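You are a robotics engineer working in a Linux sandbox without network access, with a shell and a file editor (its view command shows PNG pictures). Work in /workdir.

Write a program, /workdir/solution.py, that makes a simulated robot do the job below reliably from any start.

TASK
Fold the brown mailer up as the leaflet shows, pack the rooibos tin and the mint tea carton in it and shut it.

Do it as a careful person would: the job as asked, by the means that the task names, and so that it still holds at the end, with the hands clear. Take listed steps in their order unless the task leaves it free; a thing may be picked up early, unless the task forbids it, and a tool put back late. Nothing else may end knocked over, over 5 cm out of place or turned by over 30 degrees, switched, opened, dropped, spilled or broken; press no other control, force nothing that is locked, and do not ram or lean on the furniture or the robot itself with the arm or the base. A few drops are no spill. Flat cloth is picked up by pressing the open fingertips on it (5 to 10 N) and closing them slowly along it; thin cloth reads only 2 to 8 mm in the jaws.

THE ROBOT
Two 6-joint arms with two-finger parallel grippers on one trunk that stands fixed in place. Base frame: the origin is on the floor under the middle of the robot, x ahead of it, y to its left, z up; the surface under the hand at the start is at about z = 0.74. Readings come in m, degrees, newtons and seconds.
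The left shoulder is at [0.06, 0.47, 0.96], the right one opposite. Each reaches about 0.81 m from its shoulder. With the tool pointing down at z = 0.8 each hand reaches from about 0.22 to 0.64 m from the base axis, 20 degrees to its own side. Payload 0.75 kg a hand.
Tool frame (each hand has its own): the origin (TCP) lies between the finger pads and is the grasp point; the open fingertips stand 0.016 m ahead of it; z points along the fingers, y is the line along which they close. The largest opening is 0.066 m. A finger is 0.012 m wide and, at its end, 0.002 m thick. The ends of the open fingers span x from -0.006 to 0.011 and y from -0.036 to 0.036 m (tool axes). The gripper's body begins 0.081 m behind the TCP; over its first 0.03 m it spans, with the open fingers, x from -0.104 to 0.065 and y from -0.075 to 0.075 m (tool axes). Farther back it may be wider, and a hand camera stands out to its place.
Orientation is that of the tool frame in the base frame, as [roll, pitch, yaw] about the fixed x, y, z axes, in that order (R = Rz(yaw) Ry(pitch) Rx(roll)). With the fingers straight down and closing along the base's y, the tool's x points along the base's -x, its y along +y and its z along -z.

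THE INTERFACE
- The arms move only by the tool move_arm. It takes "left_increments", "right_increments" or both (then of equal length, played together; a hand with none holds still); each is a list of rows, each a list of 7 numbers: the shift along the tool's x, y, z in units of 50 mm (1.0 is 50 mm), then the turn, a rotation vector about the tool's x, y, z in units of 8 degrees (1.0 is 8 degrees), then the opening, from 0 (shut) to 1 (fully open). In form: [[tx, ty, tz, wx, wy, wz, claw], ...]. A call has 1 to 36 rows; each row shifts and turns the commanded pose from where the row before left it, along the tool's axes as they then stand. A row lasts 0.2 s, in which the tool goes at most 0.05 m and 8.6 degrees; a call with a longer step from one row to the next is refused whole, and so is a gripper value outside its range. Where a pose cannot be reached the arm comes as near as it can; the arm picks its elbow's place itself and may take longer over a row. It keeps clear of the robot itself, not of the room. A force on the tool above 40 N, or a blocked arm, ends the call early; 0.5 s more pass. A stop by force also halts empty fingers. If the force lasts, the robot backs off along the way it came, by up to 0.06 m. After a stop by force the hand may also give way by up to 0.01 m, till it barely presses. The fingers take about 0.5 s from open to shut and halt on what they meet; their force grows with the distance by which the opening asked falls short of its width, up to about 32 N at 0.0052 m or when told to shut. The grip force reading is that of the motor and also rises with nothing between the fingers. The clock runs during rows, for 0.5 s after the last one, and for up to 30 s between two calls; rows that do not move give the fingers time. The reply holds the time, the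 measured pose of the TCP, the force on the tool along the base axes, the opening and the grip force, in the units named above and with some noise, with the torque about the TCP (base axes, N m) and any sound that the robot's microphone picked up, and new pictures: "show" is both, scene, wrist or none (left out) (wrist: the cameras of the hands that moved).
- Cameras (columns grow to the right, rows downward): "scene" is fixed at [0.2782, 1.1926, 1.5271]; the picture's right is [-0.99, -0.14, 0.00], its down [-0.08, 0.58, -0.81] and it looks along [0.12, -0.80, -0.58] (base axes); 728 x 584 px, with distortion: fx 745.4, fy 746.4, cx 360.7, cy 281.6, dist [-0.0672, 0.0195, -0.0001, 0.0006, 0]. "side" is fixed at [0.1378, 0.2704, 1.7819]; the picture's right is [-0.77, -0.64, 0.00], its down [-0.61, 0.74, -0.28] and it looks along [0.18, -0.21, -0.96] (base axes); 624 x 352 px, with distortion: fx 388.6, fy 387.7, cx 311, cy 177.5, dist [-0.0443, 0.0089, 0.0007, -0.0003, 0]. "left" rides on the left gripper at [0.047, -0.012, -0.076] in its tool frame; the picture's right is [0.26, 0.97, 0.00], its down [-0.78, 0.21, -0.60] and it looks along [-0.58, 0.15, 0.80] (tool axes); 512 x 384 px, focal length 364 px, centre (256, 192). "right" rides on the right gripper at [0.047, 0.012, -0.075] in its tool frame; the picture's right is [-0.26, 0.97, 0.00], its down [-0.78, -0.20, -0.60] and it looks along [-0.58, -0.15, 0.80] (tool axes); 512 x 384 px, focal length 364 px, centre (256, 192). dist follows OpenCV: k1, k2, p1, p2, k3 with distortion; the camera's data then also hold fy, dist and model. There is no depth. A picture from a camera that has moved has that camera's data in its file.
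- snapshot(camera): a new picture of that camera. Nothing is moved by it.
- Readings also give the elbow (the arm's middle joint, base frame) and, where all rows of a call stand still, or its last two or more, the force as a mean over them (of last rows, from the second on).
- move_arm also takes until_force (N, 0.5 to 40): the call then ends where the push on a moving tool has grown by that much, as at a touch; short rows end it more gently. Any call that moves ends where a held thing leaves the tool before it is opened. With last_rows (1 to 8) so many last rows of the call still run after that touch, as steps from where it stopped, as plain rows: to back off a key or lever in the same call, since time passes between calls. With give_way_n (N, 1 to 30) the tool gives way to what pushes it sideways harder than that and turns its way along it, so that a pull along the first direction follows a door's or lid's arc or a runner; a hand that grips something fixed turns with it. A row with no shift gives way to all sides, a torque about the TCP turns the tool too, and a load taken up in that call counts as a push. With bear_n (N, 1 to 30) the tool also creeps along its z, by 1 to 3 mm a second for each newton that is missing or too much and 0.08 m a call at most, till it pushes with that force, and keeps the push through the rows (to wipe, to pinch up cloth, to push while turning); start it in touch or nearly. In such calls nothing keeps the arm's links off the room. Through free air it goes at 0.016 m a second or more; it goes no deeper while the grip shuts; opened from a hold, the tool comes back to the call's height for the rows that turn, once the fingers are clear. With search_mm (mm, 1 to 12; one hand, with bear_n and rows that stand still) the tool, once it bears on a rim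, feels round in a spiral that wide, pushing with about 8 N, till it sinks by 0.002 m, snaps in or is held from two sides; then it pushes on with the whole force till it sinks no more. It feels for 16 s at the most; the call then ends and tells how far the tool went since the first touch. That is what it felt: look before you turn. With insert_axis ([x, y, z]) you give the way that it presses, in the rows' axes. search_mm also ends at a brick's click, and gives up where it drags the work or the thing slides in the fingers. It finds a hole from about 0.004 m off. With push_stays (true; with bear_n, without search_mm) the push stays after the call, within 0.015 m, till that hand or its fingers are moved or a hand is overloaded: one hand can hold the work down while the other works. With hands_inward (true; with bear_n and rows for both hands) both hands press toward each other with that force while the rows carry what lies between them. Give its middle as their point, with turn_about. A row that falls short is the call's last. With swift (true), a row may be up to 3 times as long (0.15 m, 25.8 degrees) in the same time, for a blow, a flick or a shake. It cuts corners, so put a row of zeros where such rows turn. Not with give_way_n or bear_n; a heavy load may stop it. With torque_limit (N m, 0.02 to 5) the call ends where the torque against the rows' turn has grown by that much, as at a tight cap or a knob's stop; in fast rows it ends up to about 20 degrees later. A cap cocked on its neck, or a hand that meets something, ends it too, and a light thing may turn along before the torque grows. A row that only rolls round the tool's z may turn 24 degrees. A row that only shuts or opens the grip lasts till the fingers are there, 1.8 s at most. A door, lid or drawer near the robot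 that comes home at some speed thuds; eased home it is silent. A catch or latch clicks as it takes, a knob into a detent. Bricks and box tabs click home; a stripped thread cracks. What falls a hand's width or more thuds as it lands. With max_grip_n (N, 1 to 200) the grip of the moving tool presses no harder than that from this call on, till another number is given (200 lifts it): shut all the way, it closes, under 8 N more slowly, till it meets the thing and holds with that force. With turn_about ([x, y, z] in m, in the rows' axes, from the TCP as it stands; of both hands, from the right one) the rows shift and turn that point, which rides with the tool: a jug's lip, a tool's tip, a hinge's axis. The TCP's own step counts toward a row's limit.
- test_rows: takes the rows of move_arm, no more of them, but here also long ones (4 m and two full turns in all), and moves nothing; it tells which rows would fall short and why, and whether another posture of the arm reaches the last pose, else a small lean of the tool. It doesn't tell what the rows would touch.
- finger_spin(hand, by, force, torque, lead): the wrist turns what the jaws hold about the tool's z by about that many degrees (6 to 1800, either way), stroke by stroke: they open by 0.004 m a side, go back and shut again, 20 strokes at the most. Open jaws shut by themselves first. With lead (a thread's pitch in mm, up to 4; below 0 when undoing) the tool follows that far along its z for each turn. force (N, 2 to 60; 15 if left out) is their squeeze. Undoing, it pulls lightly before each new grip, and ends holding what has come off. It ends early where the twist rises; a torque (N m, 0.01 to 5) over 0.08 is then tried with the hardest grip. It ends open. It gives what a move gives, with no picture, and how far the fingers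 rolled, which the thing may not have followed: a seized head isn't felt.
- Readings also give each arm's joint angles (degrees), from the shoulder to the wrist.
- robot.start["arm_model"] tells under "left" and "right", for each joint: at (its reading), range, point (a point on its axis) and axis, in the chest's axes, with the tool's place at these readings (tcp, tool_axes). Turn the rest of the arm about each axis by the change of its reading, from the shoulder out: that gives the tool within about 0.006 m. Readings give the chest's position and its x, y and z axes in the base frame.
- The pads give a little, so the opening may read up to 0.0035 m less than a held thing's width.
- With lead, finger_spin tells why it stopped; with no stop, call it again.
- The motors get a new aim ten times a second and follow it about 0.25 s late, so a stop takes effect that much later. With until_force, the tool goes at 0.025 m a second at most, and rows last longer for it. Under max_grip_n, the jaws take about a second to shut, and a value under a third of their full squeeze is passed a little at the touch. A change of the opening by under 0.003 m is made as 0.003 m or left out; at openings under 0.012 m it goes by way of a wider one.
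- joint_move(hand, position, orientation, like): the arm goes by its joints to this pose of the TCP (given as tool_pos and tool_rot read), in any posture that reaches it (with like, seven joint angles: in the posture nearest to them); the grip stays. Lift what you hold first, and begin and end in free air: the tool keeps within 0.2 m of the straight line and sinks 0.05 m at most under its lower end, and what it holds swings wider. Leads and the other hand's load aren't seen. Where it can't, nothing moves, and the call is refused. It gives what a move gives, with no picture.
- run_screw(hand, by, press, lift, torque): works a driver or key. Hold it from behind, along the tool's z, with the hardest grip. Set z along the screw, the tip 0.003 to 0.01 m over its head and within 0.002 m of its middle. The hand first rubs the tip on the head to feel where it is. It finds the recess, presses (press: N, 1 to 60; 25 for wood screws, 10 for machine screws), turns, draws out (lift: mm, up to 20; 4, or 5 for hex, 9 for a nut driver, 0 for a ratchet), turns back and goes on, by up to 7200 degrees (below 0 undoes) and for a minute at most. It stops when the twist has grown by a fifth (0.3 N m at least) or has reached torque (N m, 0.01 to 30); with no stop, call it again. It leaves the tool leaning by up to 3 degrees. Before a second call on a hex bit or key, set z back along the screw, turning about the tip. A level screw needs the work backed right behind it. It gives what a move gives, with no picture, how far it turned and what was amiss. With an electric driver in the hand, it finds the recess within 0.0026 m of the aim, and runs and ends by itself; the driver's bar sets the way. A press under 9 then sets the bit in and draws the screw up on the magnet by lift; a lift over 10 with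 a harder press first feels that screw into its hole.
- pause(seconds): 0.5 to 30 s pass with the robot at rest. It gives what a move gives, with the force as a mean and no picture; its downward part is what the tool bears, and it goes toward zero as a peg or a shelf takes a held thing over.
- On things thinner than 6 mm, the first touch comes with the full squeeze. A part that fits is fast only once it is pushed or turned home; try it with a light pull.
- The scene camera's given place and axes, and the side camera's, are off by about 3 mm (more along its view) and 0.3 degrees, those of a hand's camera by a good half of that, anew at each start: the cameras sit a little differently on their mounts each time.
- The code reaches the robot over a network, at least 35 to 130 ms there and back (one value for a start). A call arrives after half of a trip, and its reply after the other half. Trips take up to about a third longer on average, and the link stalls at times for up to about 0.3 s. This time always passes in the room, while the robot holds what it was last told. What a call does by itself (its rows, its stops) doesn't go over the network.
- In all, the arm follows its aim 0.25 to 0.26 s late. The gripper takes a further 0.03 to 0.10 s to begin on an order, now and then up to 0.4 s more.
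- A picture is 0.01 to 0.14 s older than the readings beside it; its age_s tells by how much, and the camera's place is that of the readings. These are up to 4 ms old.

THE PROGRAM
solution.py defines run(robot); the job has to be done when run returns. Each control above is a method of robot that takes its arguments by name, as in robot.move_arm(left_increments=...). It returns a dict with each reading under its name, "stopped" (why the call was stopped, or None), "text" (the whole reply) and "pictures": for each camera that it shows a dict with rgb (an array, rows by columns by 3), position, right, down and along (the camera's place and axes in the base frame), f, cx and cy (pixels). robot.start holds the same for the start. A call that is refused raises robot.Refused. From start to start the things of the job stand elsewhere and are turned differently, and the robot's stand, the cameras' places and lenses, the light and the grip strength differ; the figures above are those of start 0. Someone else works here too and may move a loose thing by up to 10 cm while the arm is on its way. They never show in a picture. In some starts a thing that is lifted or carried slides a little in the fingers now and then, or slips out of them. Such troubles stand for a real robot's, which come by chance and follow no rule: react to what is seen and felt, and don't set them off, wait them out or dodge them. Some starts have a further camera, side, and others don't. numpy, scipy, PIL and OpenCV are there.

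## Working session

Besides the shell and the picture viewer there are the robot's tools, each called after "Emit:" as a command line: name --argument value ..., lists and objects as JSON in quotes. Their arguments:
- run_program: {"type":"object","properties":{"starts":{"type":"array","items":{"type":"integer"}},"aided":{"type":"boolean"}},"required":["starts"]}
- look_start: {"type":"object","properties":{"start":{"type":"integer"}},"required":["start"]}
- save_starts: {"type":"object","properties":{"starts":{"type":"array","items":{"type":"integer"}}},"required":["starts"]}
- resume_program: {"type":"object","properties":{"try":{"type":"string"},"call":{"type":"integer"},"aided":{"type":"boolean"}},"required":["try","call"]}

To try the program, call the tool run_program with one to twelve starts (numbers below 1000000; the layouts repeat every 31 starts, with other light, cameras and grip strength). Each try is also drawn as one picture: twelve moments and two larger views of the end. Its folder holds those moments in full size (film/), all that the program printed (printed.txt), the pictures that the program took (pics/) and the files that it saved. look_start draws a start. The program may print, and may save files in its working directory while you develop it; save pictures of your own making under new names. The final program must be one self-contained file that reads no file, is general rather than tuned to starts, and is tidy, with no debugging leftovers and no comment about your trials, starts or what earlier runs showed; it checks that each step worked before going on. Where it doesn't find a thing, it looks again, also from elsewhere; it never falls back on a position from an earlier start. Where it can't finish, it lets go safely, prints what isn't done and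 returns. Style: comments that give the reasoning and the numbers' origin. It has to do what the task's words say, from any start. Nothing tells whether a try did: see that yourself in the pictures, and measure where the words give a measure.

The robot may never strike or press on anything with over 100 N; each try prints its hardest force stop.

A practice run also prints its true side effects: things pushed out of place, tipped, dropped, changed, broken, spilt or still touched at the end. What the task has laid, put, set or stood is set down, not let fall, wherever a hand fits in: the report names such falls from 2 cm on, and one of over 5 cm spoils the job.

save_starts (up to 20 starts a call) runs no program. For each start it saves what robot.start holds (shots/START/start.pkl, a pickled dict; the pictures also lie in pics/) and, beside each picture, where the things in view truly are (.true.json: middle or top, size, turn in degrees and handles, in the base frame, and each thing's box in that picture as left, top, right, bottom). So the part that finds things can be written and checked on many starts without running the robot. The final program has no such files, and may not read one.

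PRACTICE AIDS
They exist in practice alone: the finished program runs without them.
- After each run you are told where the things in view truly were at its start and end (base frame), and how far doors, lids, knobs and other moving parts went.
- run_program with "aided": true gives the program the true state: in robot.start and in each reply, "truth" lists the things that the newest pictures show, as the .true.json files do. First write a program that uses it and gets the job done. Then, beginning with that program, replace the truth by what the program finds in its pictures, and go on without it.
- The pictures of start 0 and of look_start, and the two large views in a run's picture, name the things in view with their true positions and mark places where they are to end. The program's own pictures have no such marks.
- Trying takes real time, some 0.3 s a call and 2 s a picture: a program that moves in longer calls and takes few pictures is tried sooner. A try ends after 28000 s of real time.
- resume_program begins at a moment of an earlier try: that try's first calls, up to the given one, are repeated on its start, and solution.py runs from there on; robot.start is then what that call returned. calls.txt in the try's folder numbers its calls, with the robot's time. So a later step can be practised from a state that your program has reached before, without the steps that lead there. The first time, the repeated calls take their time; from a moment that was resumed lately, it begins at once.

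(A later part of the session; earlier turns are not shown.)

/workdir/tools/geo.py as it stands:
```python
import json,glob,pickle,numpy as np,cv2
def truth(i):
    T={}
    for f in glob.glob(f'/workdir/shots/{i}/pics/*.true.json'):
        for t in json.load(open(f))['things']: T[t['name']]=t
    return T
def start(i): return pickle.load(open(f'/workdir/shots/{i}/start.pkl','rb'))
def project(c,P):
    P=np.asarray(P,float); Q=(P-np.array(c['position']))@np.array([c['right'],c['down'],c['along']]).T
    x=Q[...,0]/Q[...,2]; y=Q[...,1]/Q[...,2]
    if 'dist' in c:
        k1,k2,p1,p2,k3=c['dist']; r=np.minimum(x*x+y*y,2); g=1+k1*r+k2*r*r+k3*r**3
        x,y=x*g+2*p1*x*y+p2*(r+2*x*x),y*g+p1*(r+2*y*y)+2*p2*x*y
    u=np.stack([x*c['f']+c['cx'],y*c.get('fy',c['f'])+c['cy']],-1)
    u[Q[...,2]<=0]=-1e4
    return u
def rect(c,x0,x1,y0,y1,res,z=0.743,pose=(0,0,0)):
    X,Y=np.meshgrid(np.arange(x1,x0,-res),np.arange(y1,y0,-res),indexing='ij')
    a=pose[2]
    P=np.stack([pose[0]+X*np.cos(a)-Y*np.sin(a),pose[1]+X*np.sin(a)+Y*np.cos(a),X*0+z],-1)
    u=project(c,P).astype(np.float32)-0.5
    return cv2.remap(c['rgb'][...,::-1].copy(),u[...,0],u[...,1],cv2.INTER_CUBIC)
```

```bash
cd /workdir; ls; ls dev tools; wc -l dev/*.py
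```

```text
dev
pics
runs
shots
solution.py
start0
tmp
tools
dev:
base.py
card.py
ctl.py
devrun.py
e1.py
e2.py
e3.py
e4.py
e5.py
e6.py
e7.py
e8.py
e9.py
kin.py
sight.py

tools:
env.py
geo.py
last.sh
mk.py
mont.py
o.sh
plot.py
   37 dev/base.py
   22 dev/card.py
  107 dev/ctl.py
   15 dev/devrun.py
   18 dev/e1.py
   14 dev/e2.py
   20 dev/e3.py
   26 dev/e4.py
   21 dev/e5.py
   31 dev/e6.py
   15 dev/e7.py
   12 dev/e8.py
   25 dev/e9.py
   34 dev/kin.py
  224 dev/sight.py
  621 total
```

```bash
cd /workdir; cat dev/base.py dev/kin.py dev/card.py dev/devrun.py
```

```text
import numpy as np, cv2, pickle, time
from scipy.spatial.transform import Rotation as Rot
np.set_printoptions(precision=4, suppress=True, linewidth=200)
SIDES=('left','right')
X,Y,Z=np.eye(3)
def pose(p,R=np.eye(3)):
    T=np.eye(4); T[:3,:3]=R; T[:3,3]=p; return T
def unit(v):
    v=np.asarray(v,float); return v/np.linalg.norm(v)
def frame(z,x=None,y=None):
    z=unit(z)
    if x is not None:
        x=unit(np.asarray(x,float)-z*np.dot(x,z)); y=np.cross(z,x)
    else:
        y=unit(np.asarray(y,float)-z*np.dot(y,z)); x=np.cross(y,z)
    return np.array([x,y,z]).T
def rv(axis,deg): return cv2.Rodrigues(unit(axis)*np.radians(deg))[0]
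def rotvec(R): return Rot.from_matrix(R).as_rotvec()
DOWN=frame([0,0,-1],x=[-1,0,0])
def read_pose(r,s): return pose(r[s+'_tool_pos'],Rot.from_euler('xyz',r[s+'_tool_rot'],degrees=True).as_matrix())
def between(A,B,t):
    return pose(A[:3,3]*(1-t)+B[:3,3]*t,A[:3,:3]@cv2.Rodrigues(rotvec(A[:3,:3].T@B[:3,:3])*t)[0])
def gap(A,B):
    return np.linalg.norm(A[:3,3]-B[:3,3]),np.degrees(np.linalg.norm(rotvec(A[:3,:3].T@B[:3,:3])))
def row(A,B,g):
    D=np.linalg.inv(A)@B
    return [*(D[:3,3]/0.05),*(np.degrees(rotvec(D[:3,:3]))/8),float(g)]
def at(p,R,tip): return pose(np.asarray(p,float)-R@np.asarray(tip,float),R)
def mirror(T):
    M=np.diag([1,-1,1.]); return pose(M@T[:3,3],M@T[:3,:3]@M)
def sided(h,T): return T if h=='left' else mirror(T)
def other(h): return 'right' if h=='left' else 'left'
def tilt(az,deg,yaw):
    """Fingers down, turned by yaw, then leant by deg so that they point toward azimuth az."""
    return rv([np.sin(np.radians(az)),-np.cos(np.radians(az)),0],deg)@rv(Z,yaw)@DOWN
def shifted(T,d): return pose(T[:3,3]+d,T[:3,:3])
class Failed(Exception): pass
class Chain:
    J=[0,1,3,4,5,6]
    def __init__(s,m,chest=(0,0,0.96)):
        s.at=np.radians(np.array(m['at'])[s.J]); s.lim=np.radians(np.array(m['range'])[s.J])
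        s.pt=np.array(m['point'])[s.J]+chest; s.ax=np.array([unit(m['axis'][j]) for j in s.J])
        U,_,V=np.linalg.svd(np.array(m['tool_axes']).T)
        s.T0=pose(np.array(m['tcp'])+chest,U@V)
        s.K=np.array([[[0,-a[2],a[1]],[a[2],0,-a[0]],[-a[1],a[0],0]] for a in s.ax]); s.K2=s.K@s.K
    def fk(s,q,full=False):
        d=(q-s.at)[:,None,None]; Rs=np.eye(3)+np.sin(d)*s.K+(1-np.cos(d))*s.K2
        R=np.eye(3); p=np.zeros(3); P=np.empty((6,3)); A=np.empty((6,3))
        for i in range(6):
            P[i]=R@s.pt[i]+p; A[i]=R@s.ax[i]; R=R@Rs[i]; p=P[i]-R@s.pt[i]
        T=pose(p,R)@s.T0
        if not full: return T
        return T,np.vstack([np.cross(A,T[:3,3]-P).T,A.T]),P
    def ik(s,T,q,n=40):
        q=np.array(q,float)
        for _ in range(n):
            C,J,_=s.fk(q,True)
            e=np.r_[T[:3,3]-C[:3,3],rotvec(T[:3,:3]@C[:3,:3].T)]
            if np.abs(e).max()<1e-6: break
            d=J.T@np.linalg.solve(J@J.T+1e-6*np.eye(6),e)
            q+=d*min(1,0.4/np.abs(d).max())
        return q
    def posture(s,T):
        """Joint angles for a pose with the elbow up and the wrist bent down."""
        w=T[:3,3]-.2*T[:3,2]-s.pt[0]; a=-np.arctan2(w[1],w[0]); q=np.array([a,.5,1.4,0,1.2,0])
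        q[5]=min(np.radians(np.arange(-180,180,60)),key=lambda r:gap(s.fk(np.r_[q[:5],r]),T)[1])
        q=s.ik(T,q)
        if q[4]<0: q[3:]=q[3]+np.pi,-q[4],q[5]+np.pi
        return (q+np.pi)%(2*np.pi)-np.pi
    def room(s,q): return np.degrees(np.minimum(q-s.lim[:,0],s.lim[:,1]-q).min())
def read_q(r,h): return np.radians(np.array(r[h+'_joint angles'])[Chain.J])
THICK=0.0028
def _arc(cx,cy,r,a0,a1,n=5): return [(cx+r*np.cos(a),cy+r*np.sin(a)) for a in np.radians(np.linspace(a0,a1,n))]
def _sym(half): return half+[(x,-y) for x,y in half[::-1]]
def make_panels():
    P={}
    P['base']=(None,None,None,_sym([(-56.5,98.3),(56.5,98.3)]))
    P['front']=('base',(-56.5,0),(0,1),_sym(_arc(-119,0,10,0,90)+[(-119,95),(-56.5,95)]))
    P['back']=('base',(56.5,0),(0,-1),_sym([(56.5,95),(119.5,95)]))
    P['lid']=('back',(119.5,0),(0,-1),_sym([(119.5,88),(229.2,88)]))
    P['tuck']=('lid',(229.2,0),(0,-1),_sym([(229.2,83.3)]+_arc(268,65.3,18,90,0)))
    for n,s in (('L',1),('R',-1)):
        m=lambda pts:[(x,s*y) for x,y in pts]
        ear=[(59,95),(59,142.7),(63,146.6),(101,146.6),(115.6,120.5),(117.5,95)]
        P['fear'+n]=('front',(0,95*s),(s,0),m([(-x,y) for x,y in ear]))
        P['bear'+n]=('back',(0,95*s),(s,0),m(ear))
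        P['wing'+n]=('lid',(0,87*s),(s,0),m([(121.7,88),(126,101),(137.5,115.7),(152.5,130),(168.7,141.3),(204.5,141.3),(223,88)]))
        P['outer'+n]=('base',(0,98.3*s),(s,0),m([(-57.5,98.3),(-57.5,161.4),(57.5,161.4),(57.5,98.3)]))
        P['top'+n]=('outer'+n,(0,161.4*s),(s,0),m([(-53.3,161.4),(-53.1,168.1),(53.1,168.1),(53.3,161.4)]))
        P['inner'+n]=('top'+n,(0,168.1*s),(s,0),m([(-53.1,168.1),(-51,228.6),(-40,228.6),(-38,231.6),(-21,231.6),(-19,228.6),(19,228.6),(21,231.6),(38,231.6),(40,228.6),(51,228.6),(53.1,168.1)]))
    return P
PANELS=make_panels()
SLOTS=[[(x*18,s*89.5),(x*41,s*89.5),(x*41,s*93.5),(x*18,s*93.5)] for x in (1,-1) for s in (1,-1)]
def short(n): return ''.join(w[0] for w in n.replace('brown mailer ','').split())
TRUE={'front wall':'front','back wall':'back','lid':'lid','lid flap':'tuck','tuck flap':'tuck'}
for _s,_S in (('left','L'),('right','R')): TRUE.update({f'{_s} front ear':'fear'+_S,f'{_s} back ear':'bear'+_S,f'{_s} lid wing':'wing'+_S,f'{_s} outer wall':'outer'+_S,f'{_s} wall top':'top'+_S,f'{_s} inner wall':'inner'+_S})
def true_angles(r): return {TRUE.get(t['name'][13:],t['name']):t['now'] for t in r.get('truth',[]) if 'now' in t and t['name'].startswith('brown')}
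def angles(r):
    m={t['name']:t for t in r.get('truth',[])}.get('brown mailer')
    return (f"TRUE box {m['centre']} {m['yaw']+90} tilt {m['tilt']} " if m else 'TRUE ')+' '.join(f"{k}={t:.0f}" for k,t in sorted(true_angles(r).items()) if abs(t)>0.6)
import sys, traceback
def run(robot):
    old=sys.stdout; sys.stdout=open('out.txt','w'); b=None
    try: b=Bot(robot); job(b)
    except Exception: traceback.print_exc(file=sys.stdout); print(traceback.format_exc()[-300:],file=old)
    finally:
        if b: pickle.dump(b.log,open('log.pkl','wb'))
        sys.stdout.close(); sys.stdout=old
```

```bash
cd /workdir; cat dev/ctl.py dev/e9.py; cat tools/mk.py tools/env.py
```

```text
def lead(chain,q,way):
    """Degrees by which a joint's aim must lead it, going up (+1), down (-1) or standing (0)."""
    _,_,P=chain.fk(q,True); r=np.hypot(*(P[[2,4]]-P[1])[:,:2].T); load=(r[0]*.85+r[1]*1.25)*9.81-6.9
    up=np.array([.17,.75-.15*load,.45,.15,.1,.15]); down=np.array([-.17,-1.58-.25*load,-.48,-.22,-.38,-.12])
    return np.radians((up+down)/2+way*(up-down)/2)
class Arm:
    def __init__(s,name,start,world):
        s.name,s.chain,s.world=name,world.chain[name],world; s.read(start)
        s.cmd=read_pose(start,name); s.q=s.qm.copy(); s.way=np.zeros(6); s.trim=np.zeros(6); s.grip=round(s.width/.066,2)
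    def read(s,r):
        s.qm=s.chain.ik(read_pose(r,s.name),read_q(r,s.name)); s.width=r[s.name+'_gripper_width']; s.force=np.array(r[s.name+'_contact_force'])
    @property
    def off(s): return s.world.x[s.world.OFF[s.name]]
    @property
    def now(s): return s.chain.fk(s.qm+s.off)
    @property
    def aim(s): return s.chain.fk(s.q+s.off)
    def line(s,targets,grip=None,v=.025,w=6,after=None):
        """Rows (joint angles, opening) along straight lines through the given true poses."""
        out=list(after or []); q,g=out[-1] if out else (s.q,s.grip); g=g if grip is None else grip; A=s.chain.fk(q+s.off); q=q+s.off
        for B in targets if isinstance(targets,list) else [targets]:
            d,a=gap(A,B); n=max(1,int(np.ceil(max(d/v,a/w)-1e-6)))
            for k in range(n):
                T=between(A,B,(k+1)/n); q=s.chain.ik(T,q)
                if gap(s.chain.fk(q),T)[0]>2e-4 or s.chain.room(q-s.off)<2: raise Failed(f'{s.name} hand cannot reach {T[:3,3].round(3)} {np.degrees(q).round()}')
                out.append((q-s.off,g))
            A=B
        return out
    def swing(s,T,grip=None,v=.04,after=None):
        """Rows to a pose, by even turns of the joints; slower toward the end so that the arm does not overrun."""
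        out=list(after or []); q0,g=out[-1] if out else (s.q,s.grip); g=g if grip is None else grip
        q1=s.chain.posture(T)-s.off
        if gap(s.chain.fk(q1+s.off),T)[0]>2e-4 or s.chain.room(q1)<2: raise Failed(f'{s.name} hand cannot reach {T[:3,3].round(3)} {np.degrees(q1).round()}')
        F=[s.chain.fk(q0+(q1-q0)*t) for t in np.linspace(0,1,9)]; n=int(np.ceil(8*max(max(d/v,a/7) for d,a in map(gap,F,F[1:]))))
        steps=np.cumsum([.5]+[1]*max(n-1,0)+[.5,.2]); return out+[(q0+(q1-q0)*t/steps[-1],g) for t in steps]
    def stay(s,n=1,grip=None,after=None):
        out=list(after or []); q,g=out[-1] if out else (s.q,s.grip); return out+[(q,g if grip is None else grip)]*n
    def poses(s,rows,press=False):
        """The poses to command so that the joints, held back by their friction, pass through the rows."""
        out=[]; there=(s.q if press else s.qm).copy(); A=s.cmd
        for q,g in rows:
            move=abs(q-there)>np.radians(.08); way=np.where(move,np.sign(q-there),s.way); s.trim[way!=s.way]=0; s.way=way; there[move]=q[move]
            B=s.chain.fk(q+lead(s.chain,q,s.way)+s.trim); d,a=gap(A,B); n=int(np.ceil(max(d/.049,a/7.9,1e-9)))
            out.append([(between(A,B,(k+1)/n),g) for k in range(n)]); A=B; s.q,s.grip=q,g
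        return out
class Bot:
    def __init__(s,robot):
        s.robot=robot; s.r=robot.start; s.n=0; s.log=[]
        if STATE:
            s.__dict__.update(pickle.loads(STATE)); s.W=World({h:Chain(ARM[h]) for h in SIDES}); s.W.__dict__.update(s.w)
            s.arm={h:Arm(h,s.r,s.W) for h in SIDES}
            for h in SIDES: s.arm[h].__dict__.update(s.a[h])
        else:
            s.W=World({h:Chain(robot.start['arm_model'][h]) for h in SIDES}); s.arm={h:Arm(h,s.r,s.W) for h in SIDES}
        s.left,s.right=s.arm['left'],s.arm['right']
    def took(s,r,tag,hands=()):
        s.r=r; s.n+=1
        for a in s.arm.values(): a.read(r)
        B=inv(s.W.box())
        for h in hands:
            a=s.arm[h]; M=B@a.now; C=B@a.aim
            print(f"#{s.n} {tag} {h[0]} t={r['clock']:.0f}",(M[:3,3]*1e3).round(1),'err',((M[:3,3]-C[:3,3])*1e3).round(1),f'{gap(M,C)[1]:.1f}d F',a.force.round(),f'w {a.width*1e3:.1f}',(r['stopped'] or '')[:60])
        odd={k:v for k,v in r.items() if not k.startswith(('left_','right_','chest')) and k not in ('clock','text','pictures','truth','stopped') and 'allow a turn' not in k}
        if odd: print('  ODD',odd)
        if r.get('truth') and r['pictures']: print('   ',angles(r))
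        s.log.append(dict(tag=tag,r=r,n=s.n)); s.note()
    def note(s):
        s.log[-1]['state']=pickle.dumps(dict(w={k:v for k,v in s.W.__dict__.items() if k!='chain'},a={h:{k:v for k,v in a.__dict__.items() if k not in ('chain','world')} for h,a in s.arm.items()},n=s.n,**{k:v for k,v in s.__dict__.items() if k.startswith('m_')}))
    def run(s,left=None,right=None,tag='',press=(),**kw):
        plans={h:list(p) for h,p in (('left',left),('right',right)) if p}; n=max(map(len,plans.values()))
        P={h:s.arm[h].poses(p+[p[-1]]*(n-len(p)),h in press) for h,p in plans.items()}; flat={h:[] for h in P}
        for i in range(n):
            m=max(len(P[h][i]) for h in P)
            for h in P: flat[h]+=P[h][i]+[P[h][i][-1]]*(m-len(P[h][i]))
        n=len(next(iter(flat.values())))
        for i in range(0,n,36):
            args=dict(kw)
            if i+36<n: args.pop('show',None)
            for h in P:
                a=s.arm[h]; args[h+'_increments']=rows=[]
                for B,g in flat[h][i:i+36]: rows.append(row(a.cmd,B,g)); a.cmd=B
            r=s.robot.move_arm(**args); s.took(r,tag,P if i+36>=n or r['stopped'] else ())
            if r['stopped'] or any('out of reach' in k for k in r): raise Failed(f"stopped: {r['stopped']}")
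        return r
    def views(s,names=None):
        return [s.W.view(n,p,*((s.arm[n].qm,s.arm[n].width) if n in SIDES else ())) for n,p in s.r['pictures'].items() if names is None or n in names]
    def look(s,names=None,wide=False):
        out=[s.W.look([v],wide) for v in s.views(names)]; print('    look',out,(s.W.x[s.W.BOX]*[1e3,1e3,57.3]).round(1)); s.note(); return out
    def settle(s,hands,tol=.0012,n=3,**kw):
        for _ in range(n):
            P={}
            for h in hands:
                a=s.arm[h]
                if gap(a.now,a.aim)[0]>tol:
                    e=a.q-a.qm; a.trim+=.7*e*(np.sign(e)==a.way); P[h]=a.stay(1)
            if not P: break
            s.run(**P,tag='settle',**kw)
    def calibrate(s):
        W=s.W; V=s.views()
        for v in V:
            if v.name in SIDES: W.mount_from_fingers(v)
        F=[v for v in V if v.name not in SIDES]; W.find_blank(F)
        for v in F: W.look([v])
        for k,(p,az,deg,yaw) in enumerate(CAL):
            B=W.box(); P={h:s.arm[h].stay(2,after=s.arm[h].swing(B@sided(h,pose(p,tilt(az,deg,yaw))),1)) for h in SIDES}
            s.run(**P,show='wrist',tag='cal'); s.look(wide=k<2)
CAL=[((-.04,.16,.2),0,0,-20),((.02,.17,.13),180,20,-10),((-.04,.14,.09),0,0,10),((.02,.2,.1),-90,20,-20),((-.01,.21,.13),0,0,-75),((.08,.18,.13),0,0,-125)]
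TIP=np.array([.003,0,.0164])
def job(b):
    L,R=b.left,b.right; B=b.W.box()
    Rr=tilt(90,12,0); IN=lambda w:np.array([.003,-w/2,.0164]); Rl=tilt(-90,20,-90)
    tip=lambda:print('     tip',(apply(inv(B)@R.now,IN(R.width))*1e3).round(1),b.r['right_grasp_force'])
    x=.082
    b.run(left=L.swing(B@at([.088,.075,.015],Rl,TIP),0),right=R.swing(B@at([x,-.151,.012],Rr,IN(.056)),.85))
    for z in (.003,-.003,-.006): b.run(left=L.line(B@at([.088,.075,z],Rl,TIP),v=.005),tag='hold',press=['left'])
    b.run(right=R.line([B@at([x,-.151,z],Rr,IN(.056)) for z in (.003,0,-.001)],v=.005),tag='down'); tip()
    b.run(right=R.stay(1,0),max_grip_n=4,tag='close',show='both'); tip()
    arc=lambda a,r,Rr,w:B@at([x,-.095-r*np.cos(np.radians(a)),.001+r*np.sin(np.radians(a))],Rr,IN(w))
    for a in (15,30,45):
        b.run(right=R.line([arc(k,.0516,Rr,.042) for k in range(a-12,a+1,3)],v=.005),tag=f'arc{a}',show='both'); tip()
    b.run(right=R.stay(3,1),tag='free',show='both',max_grip_n=200)
    R2=tilt(90,50,0)
    b.run(right=R.line([arc(30,.07,Rr,.066),arc(8,.065,R2,.066)],v=.01),tag='behind',show='both')
    b.run(right=R.line([arc(8,.047,R2,.066),arc(20,.042,R2,.066)],v=.005),tag='under',show='both')
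    last=20
    for a in (60,90,120,150,172):
        rot=lambda k:tilt(90,np.interp(k,[20,90],[50,25]),0)
        b.run(right=R.line([arc(k,.04,rot(k),.066) for k in range(last,a+1,6)],v=.008),tag=f'push{a}',show='both')
        if a==150: b.run(right=R.stay(30),tag='wait',show='both')
        last=int(a*.4)-6
        b.run(right=R.line([arc(k,.04,rot(k),.066) for k in range(a,last-1,-6)],v=.012),tag='free',show='both')
    b.run(right=R.stay(35),tag='free',show='both'); b.run(right=R.stay(35),tag='free',show='both')
# usage: mk.py script[,script..] [try call]  -> solution.py (dev build, optional embedded state for resume)
import sys,pickle,glob
import numpy as np
src=''.join(open(f'/workdir/dev/{f}.py').read()+'\n' for f in ('base','kin','card','sight','ctl','devrun'))
st=None; arm=None
if len(sys.argv)>2:
    R=glob.glob(f'/workdir/runs/{sys.argv[2]}*')[0]
    L=pickle.load(open(R+'/log.pkl','rb')); st=[l for l in L if l.get('n')==int(sys.argv[3])][-1]['state']
    arm=pickle.load(open(f"/workdir/shots/{int(R.split('start')[1].split('_')[0])%31}/start.pkl",'rb'))['arm_model']
open('/workdir/solution.py','w').write(src+f'STATE={st!r}\nARM={arm!r}\n'+''.join(open(f'/workdir/dev/{f}.py').read()+'\n' for f in sys.argv[1].split(',')))
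import sys; sys.path.insert(0,'/workdir/tools')
STATE=None
for f in ('base','kin','card','sight','ctl','devrun'): exec(open(f'/workdir/dev/{f}.py').read())
from geo import project,rect,truth,start; from mont import mont; from plot import plot
import glob
def load(run): return pickle.load(open(glob.glob(f'/workdir/runs/{run}*')[0]+'/log.pkl','rb'))
def views_of(W,r,names=None):
    return [W.view(n,p,*((W.chain[n].ik(read_pose(r,n),read_q(r,n)),r[n+'_gripper_width']) if n in SIDES else ())) for n,p in r['pictures'].items() if names is None or n in names]
def overlay(W,v,zoom=1.5,x=None,gamma=.8):
    im=cv2.resize((255*(v.pic['rgb'][...,::-1]/255.)**gamma).astype(np.uint8),None,fx=zoom,fy=zoom,interpolation=cv2.INTER_CUBIC)
    P,k,u,n,c=W.edges(v,W.x if x is None else x); e,ok=W.search(v,u,n,3)
    for p,g in zip(u,ok&(abs(e)<1.3)): cv2.circle(im,tuple(np.int32(((p+.5)*zoom-.5)*8)),8,(0,255,0) if g else (0,0,255),-1,cv2.LINE_AA,3)
    return im
def world_at(l,st):
    W=World({h:Chain(start(st%31)['arm_model'][h]) for h in SIDES}); W.__dict__.update(pickle.loads(l['state'])['w']); return W
```

```bash
cd /workdir; cat dev/sight.py
```

```text
from scipy.ndimage import map_coordinates
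TABLE=0.74
FLAPS=[n for n in PANELS if n!='base']
def sign(h): return 1 if h=='left' else -1
def nudge(T,x): return T@pose(x[:3],cv2.Rodrigues(np.asarray(x[3:6],float))[0])
def apply(T,P): return np.asarray(P,float)@T[:3,:3].T+T[:3,3]
def inv(T): return pose(-T[:3,:3].T@T[:3,3],T[:3,:3].T)
MOUNT={h:pose([.0471,-.0124*sign(h),-.0752],frame([-.5768,.1528*sign(h),.8025],x=[.256*sign(h),.9667,0])) for h in SIDES}
def lens(pic,Q):
    """Pixels (array indices) of points given in the camera's own frame."""
    z=np.maximum(Q[...,2],1e-3); x=Q[...,0]/z; y=Q[...,1]/z
    if 'dist' in pic:
        k1,k2,p1,p2,k3=pic['dist']; r=np.minimum(x*x+y*y,2); g=1+k1*r+k2*r*r+k3*r**3
        x,y=x*g+2*p1*x*y+p2*(r+2*x*x),y*g+p1*(r+2*y*y)+2*p2*x*y
    return np.stack([x*pic['f']+pic['cx']-.5,y*pic.get('fy',pic['f'])+pic['cy']-.5],-1)
def sample(img,u): return map_coordinates(img,[u[...,1],u[...,0]],order=1,cval=np.nan)
def fold(angles):
    """Pose of every panel (flat card coordinates in m, z = 0 mid-card) in the box frame."""
    T={'base':pose([0,0,THICK/2],np.eye(3))}
    for n,a in zip(FLAPS,angles):
        parent,p,ax,_=PANELS[n]; p=np.array([*p,0])/1e3; R=cv2.Rodrigues(np.array([*ax,0.])*a)[0]
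        T[n]=T[parent]@pose(p-R@p,R)
    return T
def chain_of(n): return [] if n=='base' else [n]+chain_of(PANELS[n][0])
OUTLINE={n:np.c_[np.array(v[3],float)/1e3,np.zeros(len(v[3]))] for n,v in PANELS.items()}
def _edges():
    rows=[]
    inside=lambda n,q:cv2.pointPolygonTest(np.float32(PANELS[n][3]),(float(q[0]),float(q[1])),False)>=0
    for k,n in enumerate(PANELS):
        for hole,poly in [(False,PANELS[n][3])]+([(True,s) for s in SLOTS] if n=='base' else []):
            p=np.array(poly,float); turn=np.sign(cv2.contourArea(np.float32(p),True))*(-1 if hole else 1)
            for a,c in zip(p,np.roll(p,-1,0)):
                L=np.linalg.norm(c-a)
                if L<3.5: continue
                t=(c-a)/L; out=np.array([t[1],-t[0]])*turn; m=max(1,int(L/4))
                for u in (np.arange(m)+.5)/m:
                    q=a+u*(c-a); nb=[o for o in PANELS if o!=n and inside(o,q+.7*out)]
                    crease=-1 if not nb else FLAPS.index(n if PANELS[n][0]==nb[0] else nb[0]) if (PANELS[n][0]==nb[0] or PANELS[nb[0]][0]==n) else -2
                    if crease>-2: rows.append((k,crease,*q/1e3,0,*t,0,*out,0))
    return np.array(rows)
EDGES=_edges()
MOVES=np.array([[f in chain_of(n) for f in FLAPS] for n in PANELS])
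def _halfplanes(n):
    p=cv2.convexHull(np.float32(PANELS[n][3]))[:,0].astype(float)/1e3; t=np.roll(p,-1,0)-p; N=np.c_[t[:,1],-t[:,0]]/np.linalg.norm(t,axis=1)[:,None]
    return N,(N*p).sum(1)
SIDES_OF={n:_halfplanes(n) for n in PANELS}
def first_hit(T,eye,P,skip=None,margin=0.):
    """For rays from eye through P: the nearest panel's index (-1: none) and how far along (1 = at P)."""
    best=np.full(len(P),np.inf); which=np.full(len(P),-1)
    for k,n in enumerate(PANELS):
        I=inv(T[n]); e=apply(I,eye); d=apply(I,P)-e; N,c=SIDES_OF[n]
        t=(np.sign(e[2])*THICK/2-e[2])/np.where(abs(d[:,2])<1e-9,1e-9,d[:,2])
        ok=(t>0)&(t<best)&(((e[:2]+t[:,None]*d[:,:2])@N.T-c).max(1)<margin)
        if skip is not None: ok&=skip!=k
        best[ok]=t[ok]; which[ok]=k
    return which,best
FINGER=np.array([[(-1.7,33,16.4),(7.8,33,16.4)],[(-1.7,33,16.4),(-18.2,37.5,-30)],[(7.8,36.3,16.4),(17.4,55.6,-30)]])/1e3
class View:
    """One picture, with the joint angles it was taken at and its colours made ready."""
    def __init__(s,name,pic,q=None,width=None):
        s.name,s.pic,s.q,s.width=name,pic,q,width
        L=np.log(cv2.GaussianBlur(pic['rgb'].astype(np.float32),(0,0),0.7)+4)
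        s.light=L[...,1]; s.red=L[...,0]-L[...,1]; s.blue=L[...,2]-L[...,1]
        s.soft=cv2.GaussianBlur(np.dstack([s.red,s.blue]),(0,0),1.0)
    def balance(s,table):
        """Labels: +1 card, -1 table, 0 anything else."""
        r,b=s.soft[...,0]-table[0],s.soft[...,1]-table[1]
        s.card=(r>.19)&(r<.6)&(b<-.08)&(b>-.6)&(s.light>np.log(30))
        s.green=(abs(r)<.085)&(abs(b)<.07)&(s.light>np.log(40))
        s.label=s.card.astype(np.float32)-s.green
    def table_tint(s):
        m=(s.soft[...,0]<-.02)&(s.soft[...,0]>-.32)&(s.soft[...,0]+s.soft[...,1]<-.18)&(s.soft[...,0]+s.soft[...,1]>-.4)&(s.light>np.log(70))
        return np.median(s.soft[m],0) if m.mean()>.03 else None
class World:
    CAM={'left':slice(6,12),'right':slice(18,24),'scene':slice(24,30),'side':slice(30,36)}
    OFF={'left':slice(0,6),'right':slice(12,18)}
    BOX=slice(36,39); HINGE=slice(39,55); N=55
    def __init__(s,chains):
        s.chain=chains; s.x=np.zeros(s.N); s.tint={}
        arm=list(np.radians([1.5,1.5,1.5,3,3,3]))+[.0012,.0012,.002]+[.003]*3; fixed=[.003,.003,.006]+[.006]*3
        s.P=np.diag(np.array(arm*2+fixed*2+[.1,.1,.5]+[1e-4]*16)**2)
    def box(s,x=None):
        x=(s.x if x is None else x)[s.BOX]; return pose([x[0],x[1],TABLE],rv([0,0,1],np.degrees(x[2])))
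    def panels(s,x=None):
        x=s.x if x is None else x; B=s.box(x); return {n:B@T for n,T in fold(x[s.HINGE]).items()}
    def angle(s,n): return np.degrees(s.x[s.HINGE][FLAPS.index(n)])
    def reset(s,i,sigma,value=None):
        if value is not None: s.x[i]=value
        s.P[i,:]=0; s.P[:,i]=0; s.P[i,i]=sigma**2
    def expect(s,sigma=10,**deg):
        for n,a in deg.items(): s.reset(39+FLAPS.index(n),np.radians(sigma),None if a is None else np.radians(a))
    def loosen(s,m=.005,deg=2):
        i=np.arange(36,39); s.P[i,i]+=np.array([m,m,np.radians(deg)])**2
    def view(s,name,pic,q=None,width=None):
        v=View(name,pic,q,width)
        if name not in s.tint:
            t=v.table_tint()
            if t is not None: s.tint[name]=t
        v.balance(s.tint.get(name,(-.14,-.12))); return v
    def camera(s,v,x=None):
        x=s.x if x is None else x
        if v.name in SIDES: T=s.chain[v.name].fk(v.q+x[s.OFF[v.name]])@MOUNT[v.name]
        else: T=pose(v.pic['position'],frame(v.pic['along'],x=v.pic['right']))
        return nudge(T,x[s.CAM[v.name]])
    def hand_mask(s,v,scale=1,grow=8):
        """Where the camera's own fingers are in its picture."""
        H,W=v.light.shape; m=np.zeros((H//scale,W//scale),np.uint8)
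        if v.name in SIDES:
            I=inv(nudge(MOUNT[v.name],s.x[s.CAM[v.name]])); p=np.vstack([FINGER.reshape(-1,3),[[.023,.038,-.055],[-.027,.04,-.055],[.023,.066,-.055]]])
            for k in (1,-1):
                u=lens(v.pic,apply(I,(p-[0,.033-v.width/2,0])*[1,k,1])); u=cv2.convexHull(np.int32(u/scale))
                cv2.fillPoly(m,[u],1); cv2.polylines(m,[u],True,1,max(1,2*grow//scale))
        return m>0
    def silhouette(s,v,x,scale):
        H,W=v.light.shape; m=np.zeros((H//scale,W//scale),np.uint8); I=inv(s.camera(v,x))
        for n,T in s.panels(x).items():
            Q=apply(I@T,OUTLINE[n])
            if Q[:,2].max()>.02:
                Q[:,2]=np.maximum(Q[:,2],.02); cv2.fillPoly(m,[np.int32(((lens(v.pic,Q)+.5)/scale-.5)*8)],1,8,3)
        return m
    def coarse(s,views,rounds=8,n=100,scale=4):
        """Cross-entropy search within the present uncertainty for the best cover of the card-coloured pixels."""
        labels=[cv2.resize(v.label,None,fx=1/scale,fy=1/scale,interpolation=cv2.INTER_AREA)*~s.hand_mask(v,scale) for v in views]
        L=np.linalg.cholesky(s.P+1e-14*np.eye(s.N)); rng=np.random.default_rng(0)
        J=np.vstack([s.jacobian(v,s.x,*s.edges(v,s.x,False)[:4]) for v in views])@L
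        _,sv,V=np.linalg.svd(J/np.sqrt(max(len(J),1)),full_matrices=False); V=V[sv>1.5]
        if not len(V): return s.x.copy()
        A=L@V.T; score=lambda y:sum((s.silhouette(v,s.x+A@y,scale)*l).sum() for v,l in zip(views,labels))-8*y@y
        mean=np.zeros(len(V)); C=np.eye(len(V))*1.5; best=(score(mean),mean)
        for _ in range(rounds):
            Y=rng.multivariate_normal(mean,C,n); f=np.array([score(y) for y in Y]); top=Y[np.argsort(-f)[:n//8]]
            if f.max()>best[0]: best=(f.max(),top[0])
            C=.35*C+.65*(top-top.mean(0)).T@(top-top.mean(0))/len(top)+.3*np.outer(top.mean(0)-mean,top.mean(0)-mean); mean=top.mean(0)
        return s.x+A@(mean if score(mean)>best[0] else best[1])
    def edges(s,v,x,hide=True):
        """The card's edges that the view should show: points, panel, pixel and outward normal in the picture."""
        C=s.camera(v,x); I=inv(C); T=s.panels(x); eye=C[:3,3]; M=np.array(list(T.values()))
        k=EDGES[:,0].astype(int); crease=EDGES[:,1].astype(int); R=M[k,:3,:3]
        P,t,o=(np.einsum('nij,nj->ni',R,EDGES[:,i:i+3]) for i in (2,5,8)); P+=M[k,:3,3]
        ray=eye-P; ray/=np.linalg.norm(ray,axis=1)[:,None]; facing=(R[:,:,2]*ray).sum(1); P+=R[:,:,2]*(np.sign(facing)*THICK/2)[:,None]
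        Q=apply(I,P); u=lens(v.pic,Q); H,W=v.light.shape
        ok=(Q[:,2]>.03)&(u>4).all(1)&(u<[W-5,H-5]).all(1)&(abs(facing)>.17)&((crease<0)|(abs(x[s.HINGE][crease])>.6))
        ok[ok]&=~s.hand_mask(v)[u[ok,1].astype(int),u[ok,0].astype(int)]
        if hide: ok[ok]&=first_hit(T,eye,P[ok],k[ok],-.0005)[1]>1-.004/Q[ok,2]
        P,k,u,t,o=P[ok],k[ok],u[ok],t[ok],o[ok]
        dt=lens(v.pic,apply(I,P+t*1e-4))-u; n=np.c_[dt[:,1],-dt[:,0]]/(np.linalg.norm(dt,axis=1)[:,None]+1e-12)
        n*=np.sign(((lens(v.pic,apply(I,P+o*1e-4))-u)*n).sum(1))[:,None]
        return P,k,u,n,crease[ok]
    def jacobian(s,v,x,P,k,u,n):
        """How far each edge point moves along its normal (pixels) for a change of each unknown."""
        C=s.camera(v,x); Q=apply(inv(C),P); J=np.zeros((len(P),s.N))
        g=np.stack([((lens(v.pic,Q+e*1e-6)-u)*n).sum(1)/1e-6 for e in np.eye(3)],1)@C[:3,:3].T
        turn=lambda axis,point:(np.cross(axis,P-point)*g).sum(1)
        J[:,s.CAM[v.name]]=-np.c_[g@C[:3,:3],np.stack([turn(a,C[:3,3]) for a in C[:3,:3].T],1)]
        if v.name in SIDES:
            _,A,O=s.chain[v.name].fk(v.q+x[s.OFF[v.name]],True); J[:,s.OFF[v.name]]=-np.stack([turn(a,o) for a,o in zip(A[3:].T,O)],1)
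        J[:,s.BOX]=np.c_[g[:,:2],turn([0,0,1],s.box(x)[:3,3])]; T=s.panels(x)
        for i,f in enumerate(FLAPS):
            _,p,ax,_=PANELS[f]; J[:,39+i]=turn(T[f][:3,:3]@[*ax,0],apply(T[f],[p[0]/1e3,p[1]/1e3,0]))*MOVES[k,i]
        return J
    def search(s,v,u,n,reach):
        """Offset along each normal to the place where an even card face ends, and whether one was found."""
        d=np.arange(-reach-4,reach+2.1,.5); q=u[:,None]+d[None,:,None]*n[:,None]; t=np.c_[n[:,1],-n[:,0]][:,None]
        line=lambda img:(sample(img,q-1.5*t)+sample(img,q)+sample(img,q+1.5*t))/3
        L,R,card=line(v.light),line(v.red),line(v.card.astype(np.float32)); i=np.arange(8,len(d)-4); d=d[i]
        g=(abs(L[:,i-2]-L[:,i+2])+2*np.maximum(R[:,i-2]-R[:,i+2],0))*card[:,i-6]*np.exp(-(abs(L[:,i-8]-L[:,i-4])/.12)**2)
        step=np.nan_to_num(np.hypot(L[:,i-1]-L[:,i+1],R[:,i-1]-R[:,i+1])); g=np.nan_to_num(g)
        peak=np.zeros_like(g,bool); peak[:,1:-1]=(step[:,1:-1]>=step[:,:-2])&(step[:,1:-1]>step[:,2:])
        j=(np.minimum(g,.4)*peak*np.exp(-.5*(d/reach)**2)).argmax(1); r=np.arange(len(j)); ok=peak[r,j]&(g[r,j]>.09); j=np.clip(j,1,len(d)-2)
        a,b,c=step[r,j-1],step[r,j],step[r,j+1]
        return d[j]+.25*np.clip((a-c)/(a-2*b+c-1e-9),-2,2),ok
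    def update(s,views,x=None,reaches=(12,7,4,3)):
        """Iterated Kalman update from the edges. Each picture gets its own small pose error, so none is trusted too far."""
        x=(s.x if x is None else x).copy(); m=len(views); N=s.N+6*m; z=np.r_[x,np.zeros(6*m)]; z0=np.r_[s.x,np.zeros(6*m)]
        I0=np.zeros((N,N)); I0[:s.N,:s.N]=np.linalg.inv(s.P); I0[s.N:,s.N:]=np.diag(np.tile([.0004]*3+[.0012]*3,m)**-2.)
        for reach in reaches:
            Js,es,info=[],[],[]
            for i,v in enumerate(views):
                P,k,u,n,_=s.edges(v,z[:s.N]); J=np.zeros((len(P),N)); J[:,:s.N]=s.jacobian(v,z[:s.N],P,k,u,n); J[:,s.N+6*i:s.N+6*i+6]=J[:,s.CAM[v.name]]
                own=J[:,s.N:]@z[s.N:]; e,ok=s.search(v,u+n*own[:,None],n,reach); Js.append(J[ok]); es.append(e[ok]); info.append((k,ok))
            J,e=np.vstack(Js),np.concatenate(es); dz=np.zeros(N); tol=reach/3.5
            for _ in range(10):
                w=1/(1+((e-J@dz)/tol)**2)**2/max(tol,1.2)**2; A=I0+J.T@(J*w[:,None]); dz=np.linalg.solve(A,J.T@(w*e)-I0@(z-z0))
            z+=dz
        good=abs(e-J@dz)<1.3; k=np.concatenate([k for k,_ in info]); hit=np.concatenate([k[ok] for k,ok in info])[good]
        s.seen={n:((hit==i).sum(),(k==i).sum()) for i,n in enumerate(PANELS)}
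        return z[:s.N],np.linalg.inv(A)[:s.N,:s.N],len(hit),len(k)
    def look(s,views,wide=False):
        fits=[s.update(views)]
        if wide or fits[0][2]<.7*fits[0][3]: fits.append(s.update(views,s.coarse(views)))
        x,P,good,total=max(fits,key=lambda f:f[2])
        if good>=max(20,.4*total): s.x,s.P=x,P
        return good,total
    def mount_from_fingers(s,v):
        """The open fingers' edges are fixed to the tool, so they show how the camera sits on it."""
        S=np.concatenate([FINGER+[0,v.width/2-.033,0],(FINGER+[0,v.width/2-.033,0])*[1,-1,1]]); i=s.CAM[v.name]; grey=np.exp(v.light)
        P=(S[:,None,0]+np.linspace(.15,.8,8)[None,:,None]*(S[:,None,1]-S[:,None,0])).reshape(-1,3); t=np.repeat(S[:,1]-S[:,0],8,0)
        mid=np.repeat([[.001,.041,-.005],[.001,-.041,-.005]],24,0)
        pix=lambda m,P:lens(v.pic,apply(inv(nudge(MOUNT[v.name],m)),P))
        m=s.x[i].copy()
        for reach in (14,5):
            u=pix(m,P); dt=pix(m,P+t*1e-3)-u; n=np.c_[dt[:,1],-dt[:,0]]/np.linalg.norm(dt,axis=1)[:,None]; n*=np.sign(((u-pix(m,mid))*n).sum(1))[:,None]
            d=np.arange(-reach,reach,.25); q=u[:,None]+d[None,:,None]*n[:,None]
            g=np.nan_to_num(sample(grey,q+.7*n[:,None])-sample(grey,q-.7*n[:,None]))*(sample(grey,q-3*n[:,None])<90); ok=g.max(1)>8; e=d[g.argmax(1)][ok]
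            J=np.zeros((ok.sum(),s.N)); J[:,i]=np.stack([((pix(m+1e-6*a,P)-u)*n).sum(1)/1e-6 for a in np.eye(6)],1)[ok]
            e=e+J[:,i]@(m-s.x[i]); w=np.ones(len(e))
            for _ in range(6):
                C=np.linalg.inv(np.linalg.inv(s.P)+J.T@(J*w[:,None])/2**2); dx=C@(J.T@(w*e))/2**2; w=1/(1+((e-J@dx)/1.5)**2)**2
            m=s.x[i]+dx[i]
        s.x,s.P=s.x+dx,C
    def plan_view(s,v,z,res):
        X,Y=np.meshgrid(np.arange(-.15,.95,res),np.arange(-.75,.75,res),indexing='ij'); Q=apply(inv(s.camera(v)),np.stack([X,Y,X*0+z],-1))
        u=lens(v.pic,Q).astype(np.float32); u[Q[...,2]<.03]=-9
        return cv2.remap(v.label*~s.hand_mask(v),u[...,0],u[...,1],cv2.INTER_LINEAR)
    def find_blank(s,views,res=.005):
        """Search the whole table for the flat blank; returns the share of its area that fits."""
        L=sum(s.plan_view(v,TABLE+THICK,res) for v in views).clip(-1,1).astype(np.float32); best=(-1,)
        for yaw in np.arange(-75,76,3):
            m=np.zeros((131,131),np.uint8)
            for p in OUTLINE.values(): cv2.fillPoly(m,[np.int32((p@rv([0,0,1],yaw).T/res+65)[:,1::-1]*8)],1,8,3)
            t=2.*m-cv2.dilate(m,np.ones((13,13),np.uint8)); _,f,_,(j,i)=cv2.minMaxLoc(cv2.matchTemplate(L,np.float32(t),cv2.TM_CCORR))
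            best=max(best,(f/abs(t).sum(),-.15+(i+65)*res,-.75+(j+65)*res,np.radians(yaw)))
        for i,a,sg in zip(range(36,39),best[1:],(.015,.015,.06)): s.reset(i,sg,a)
        return best[0]
```

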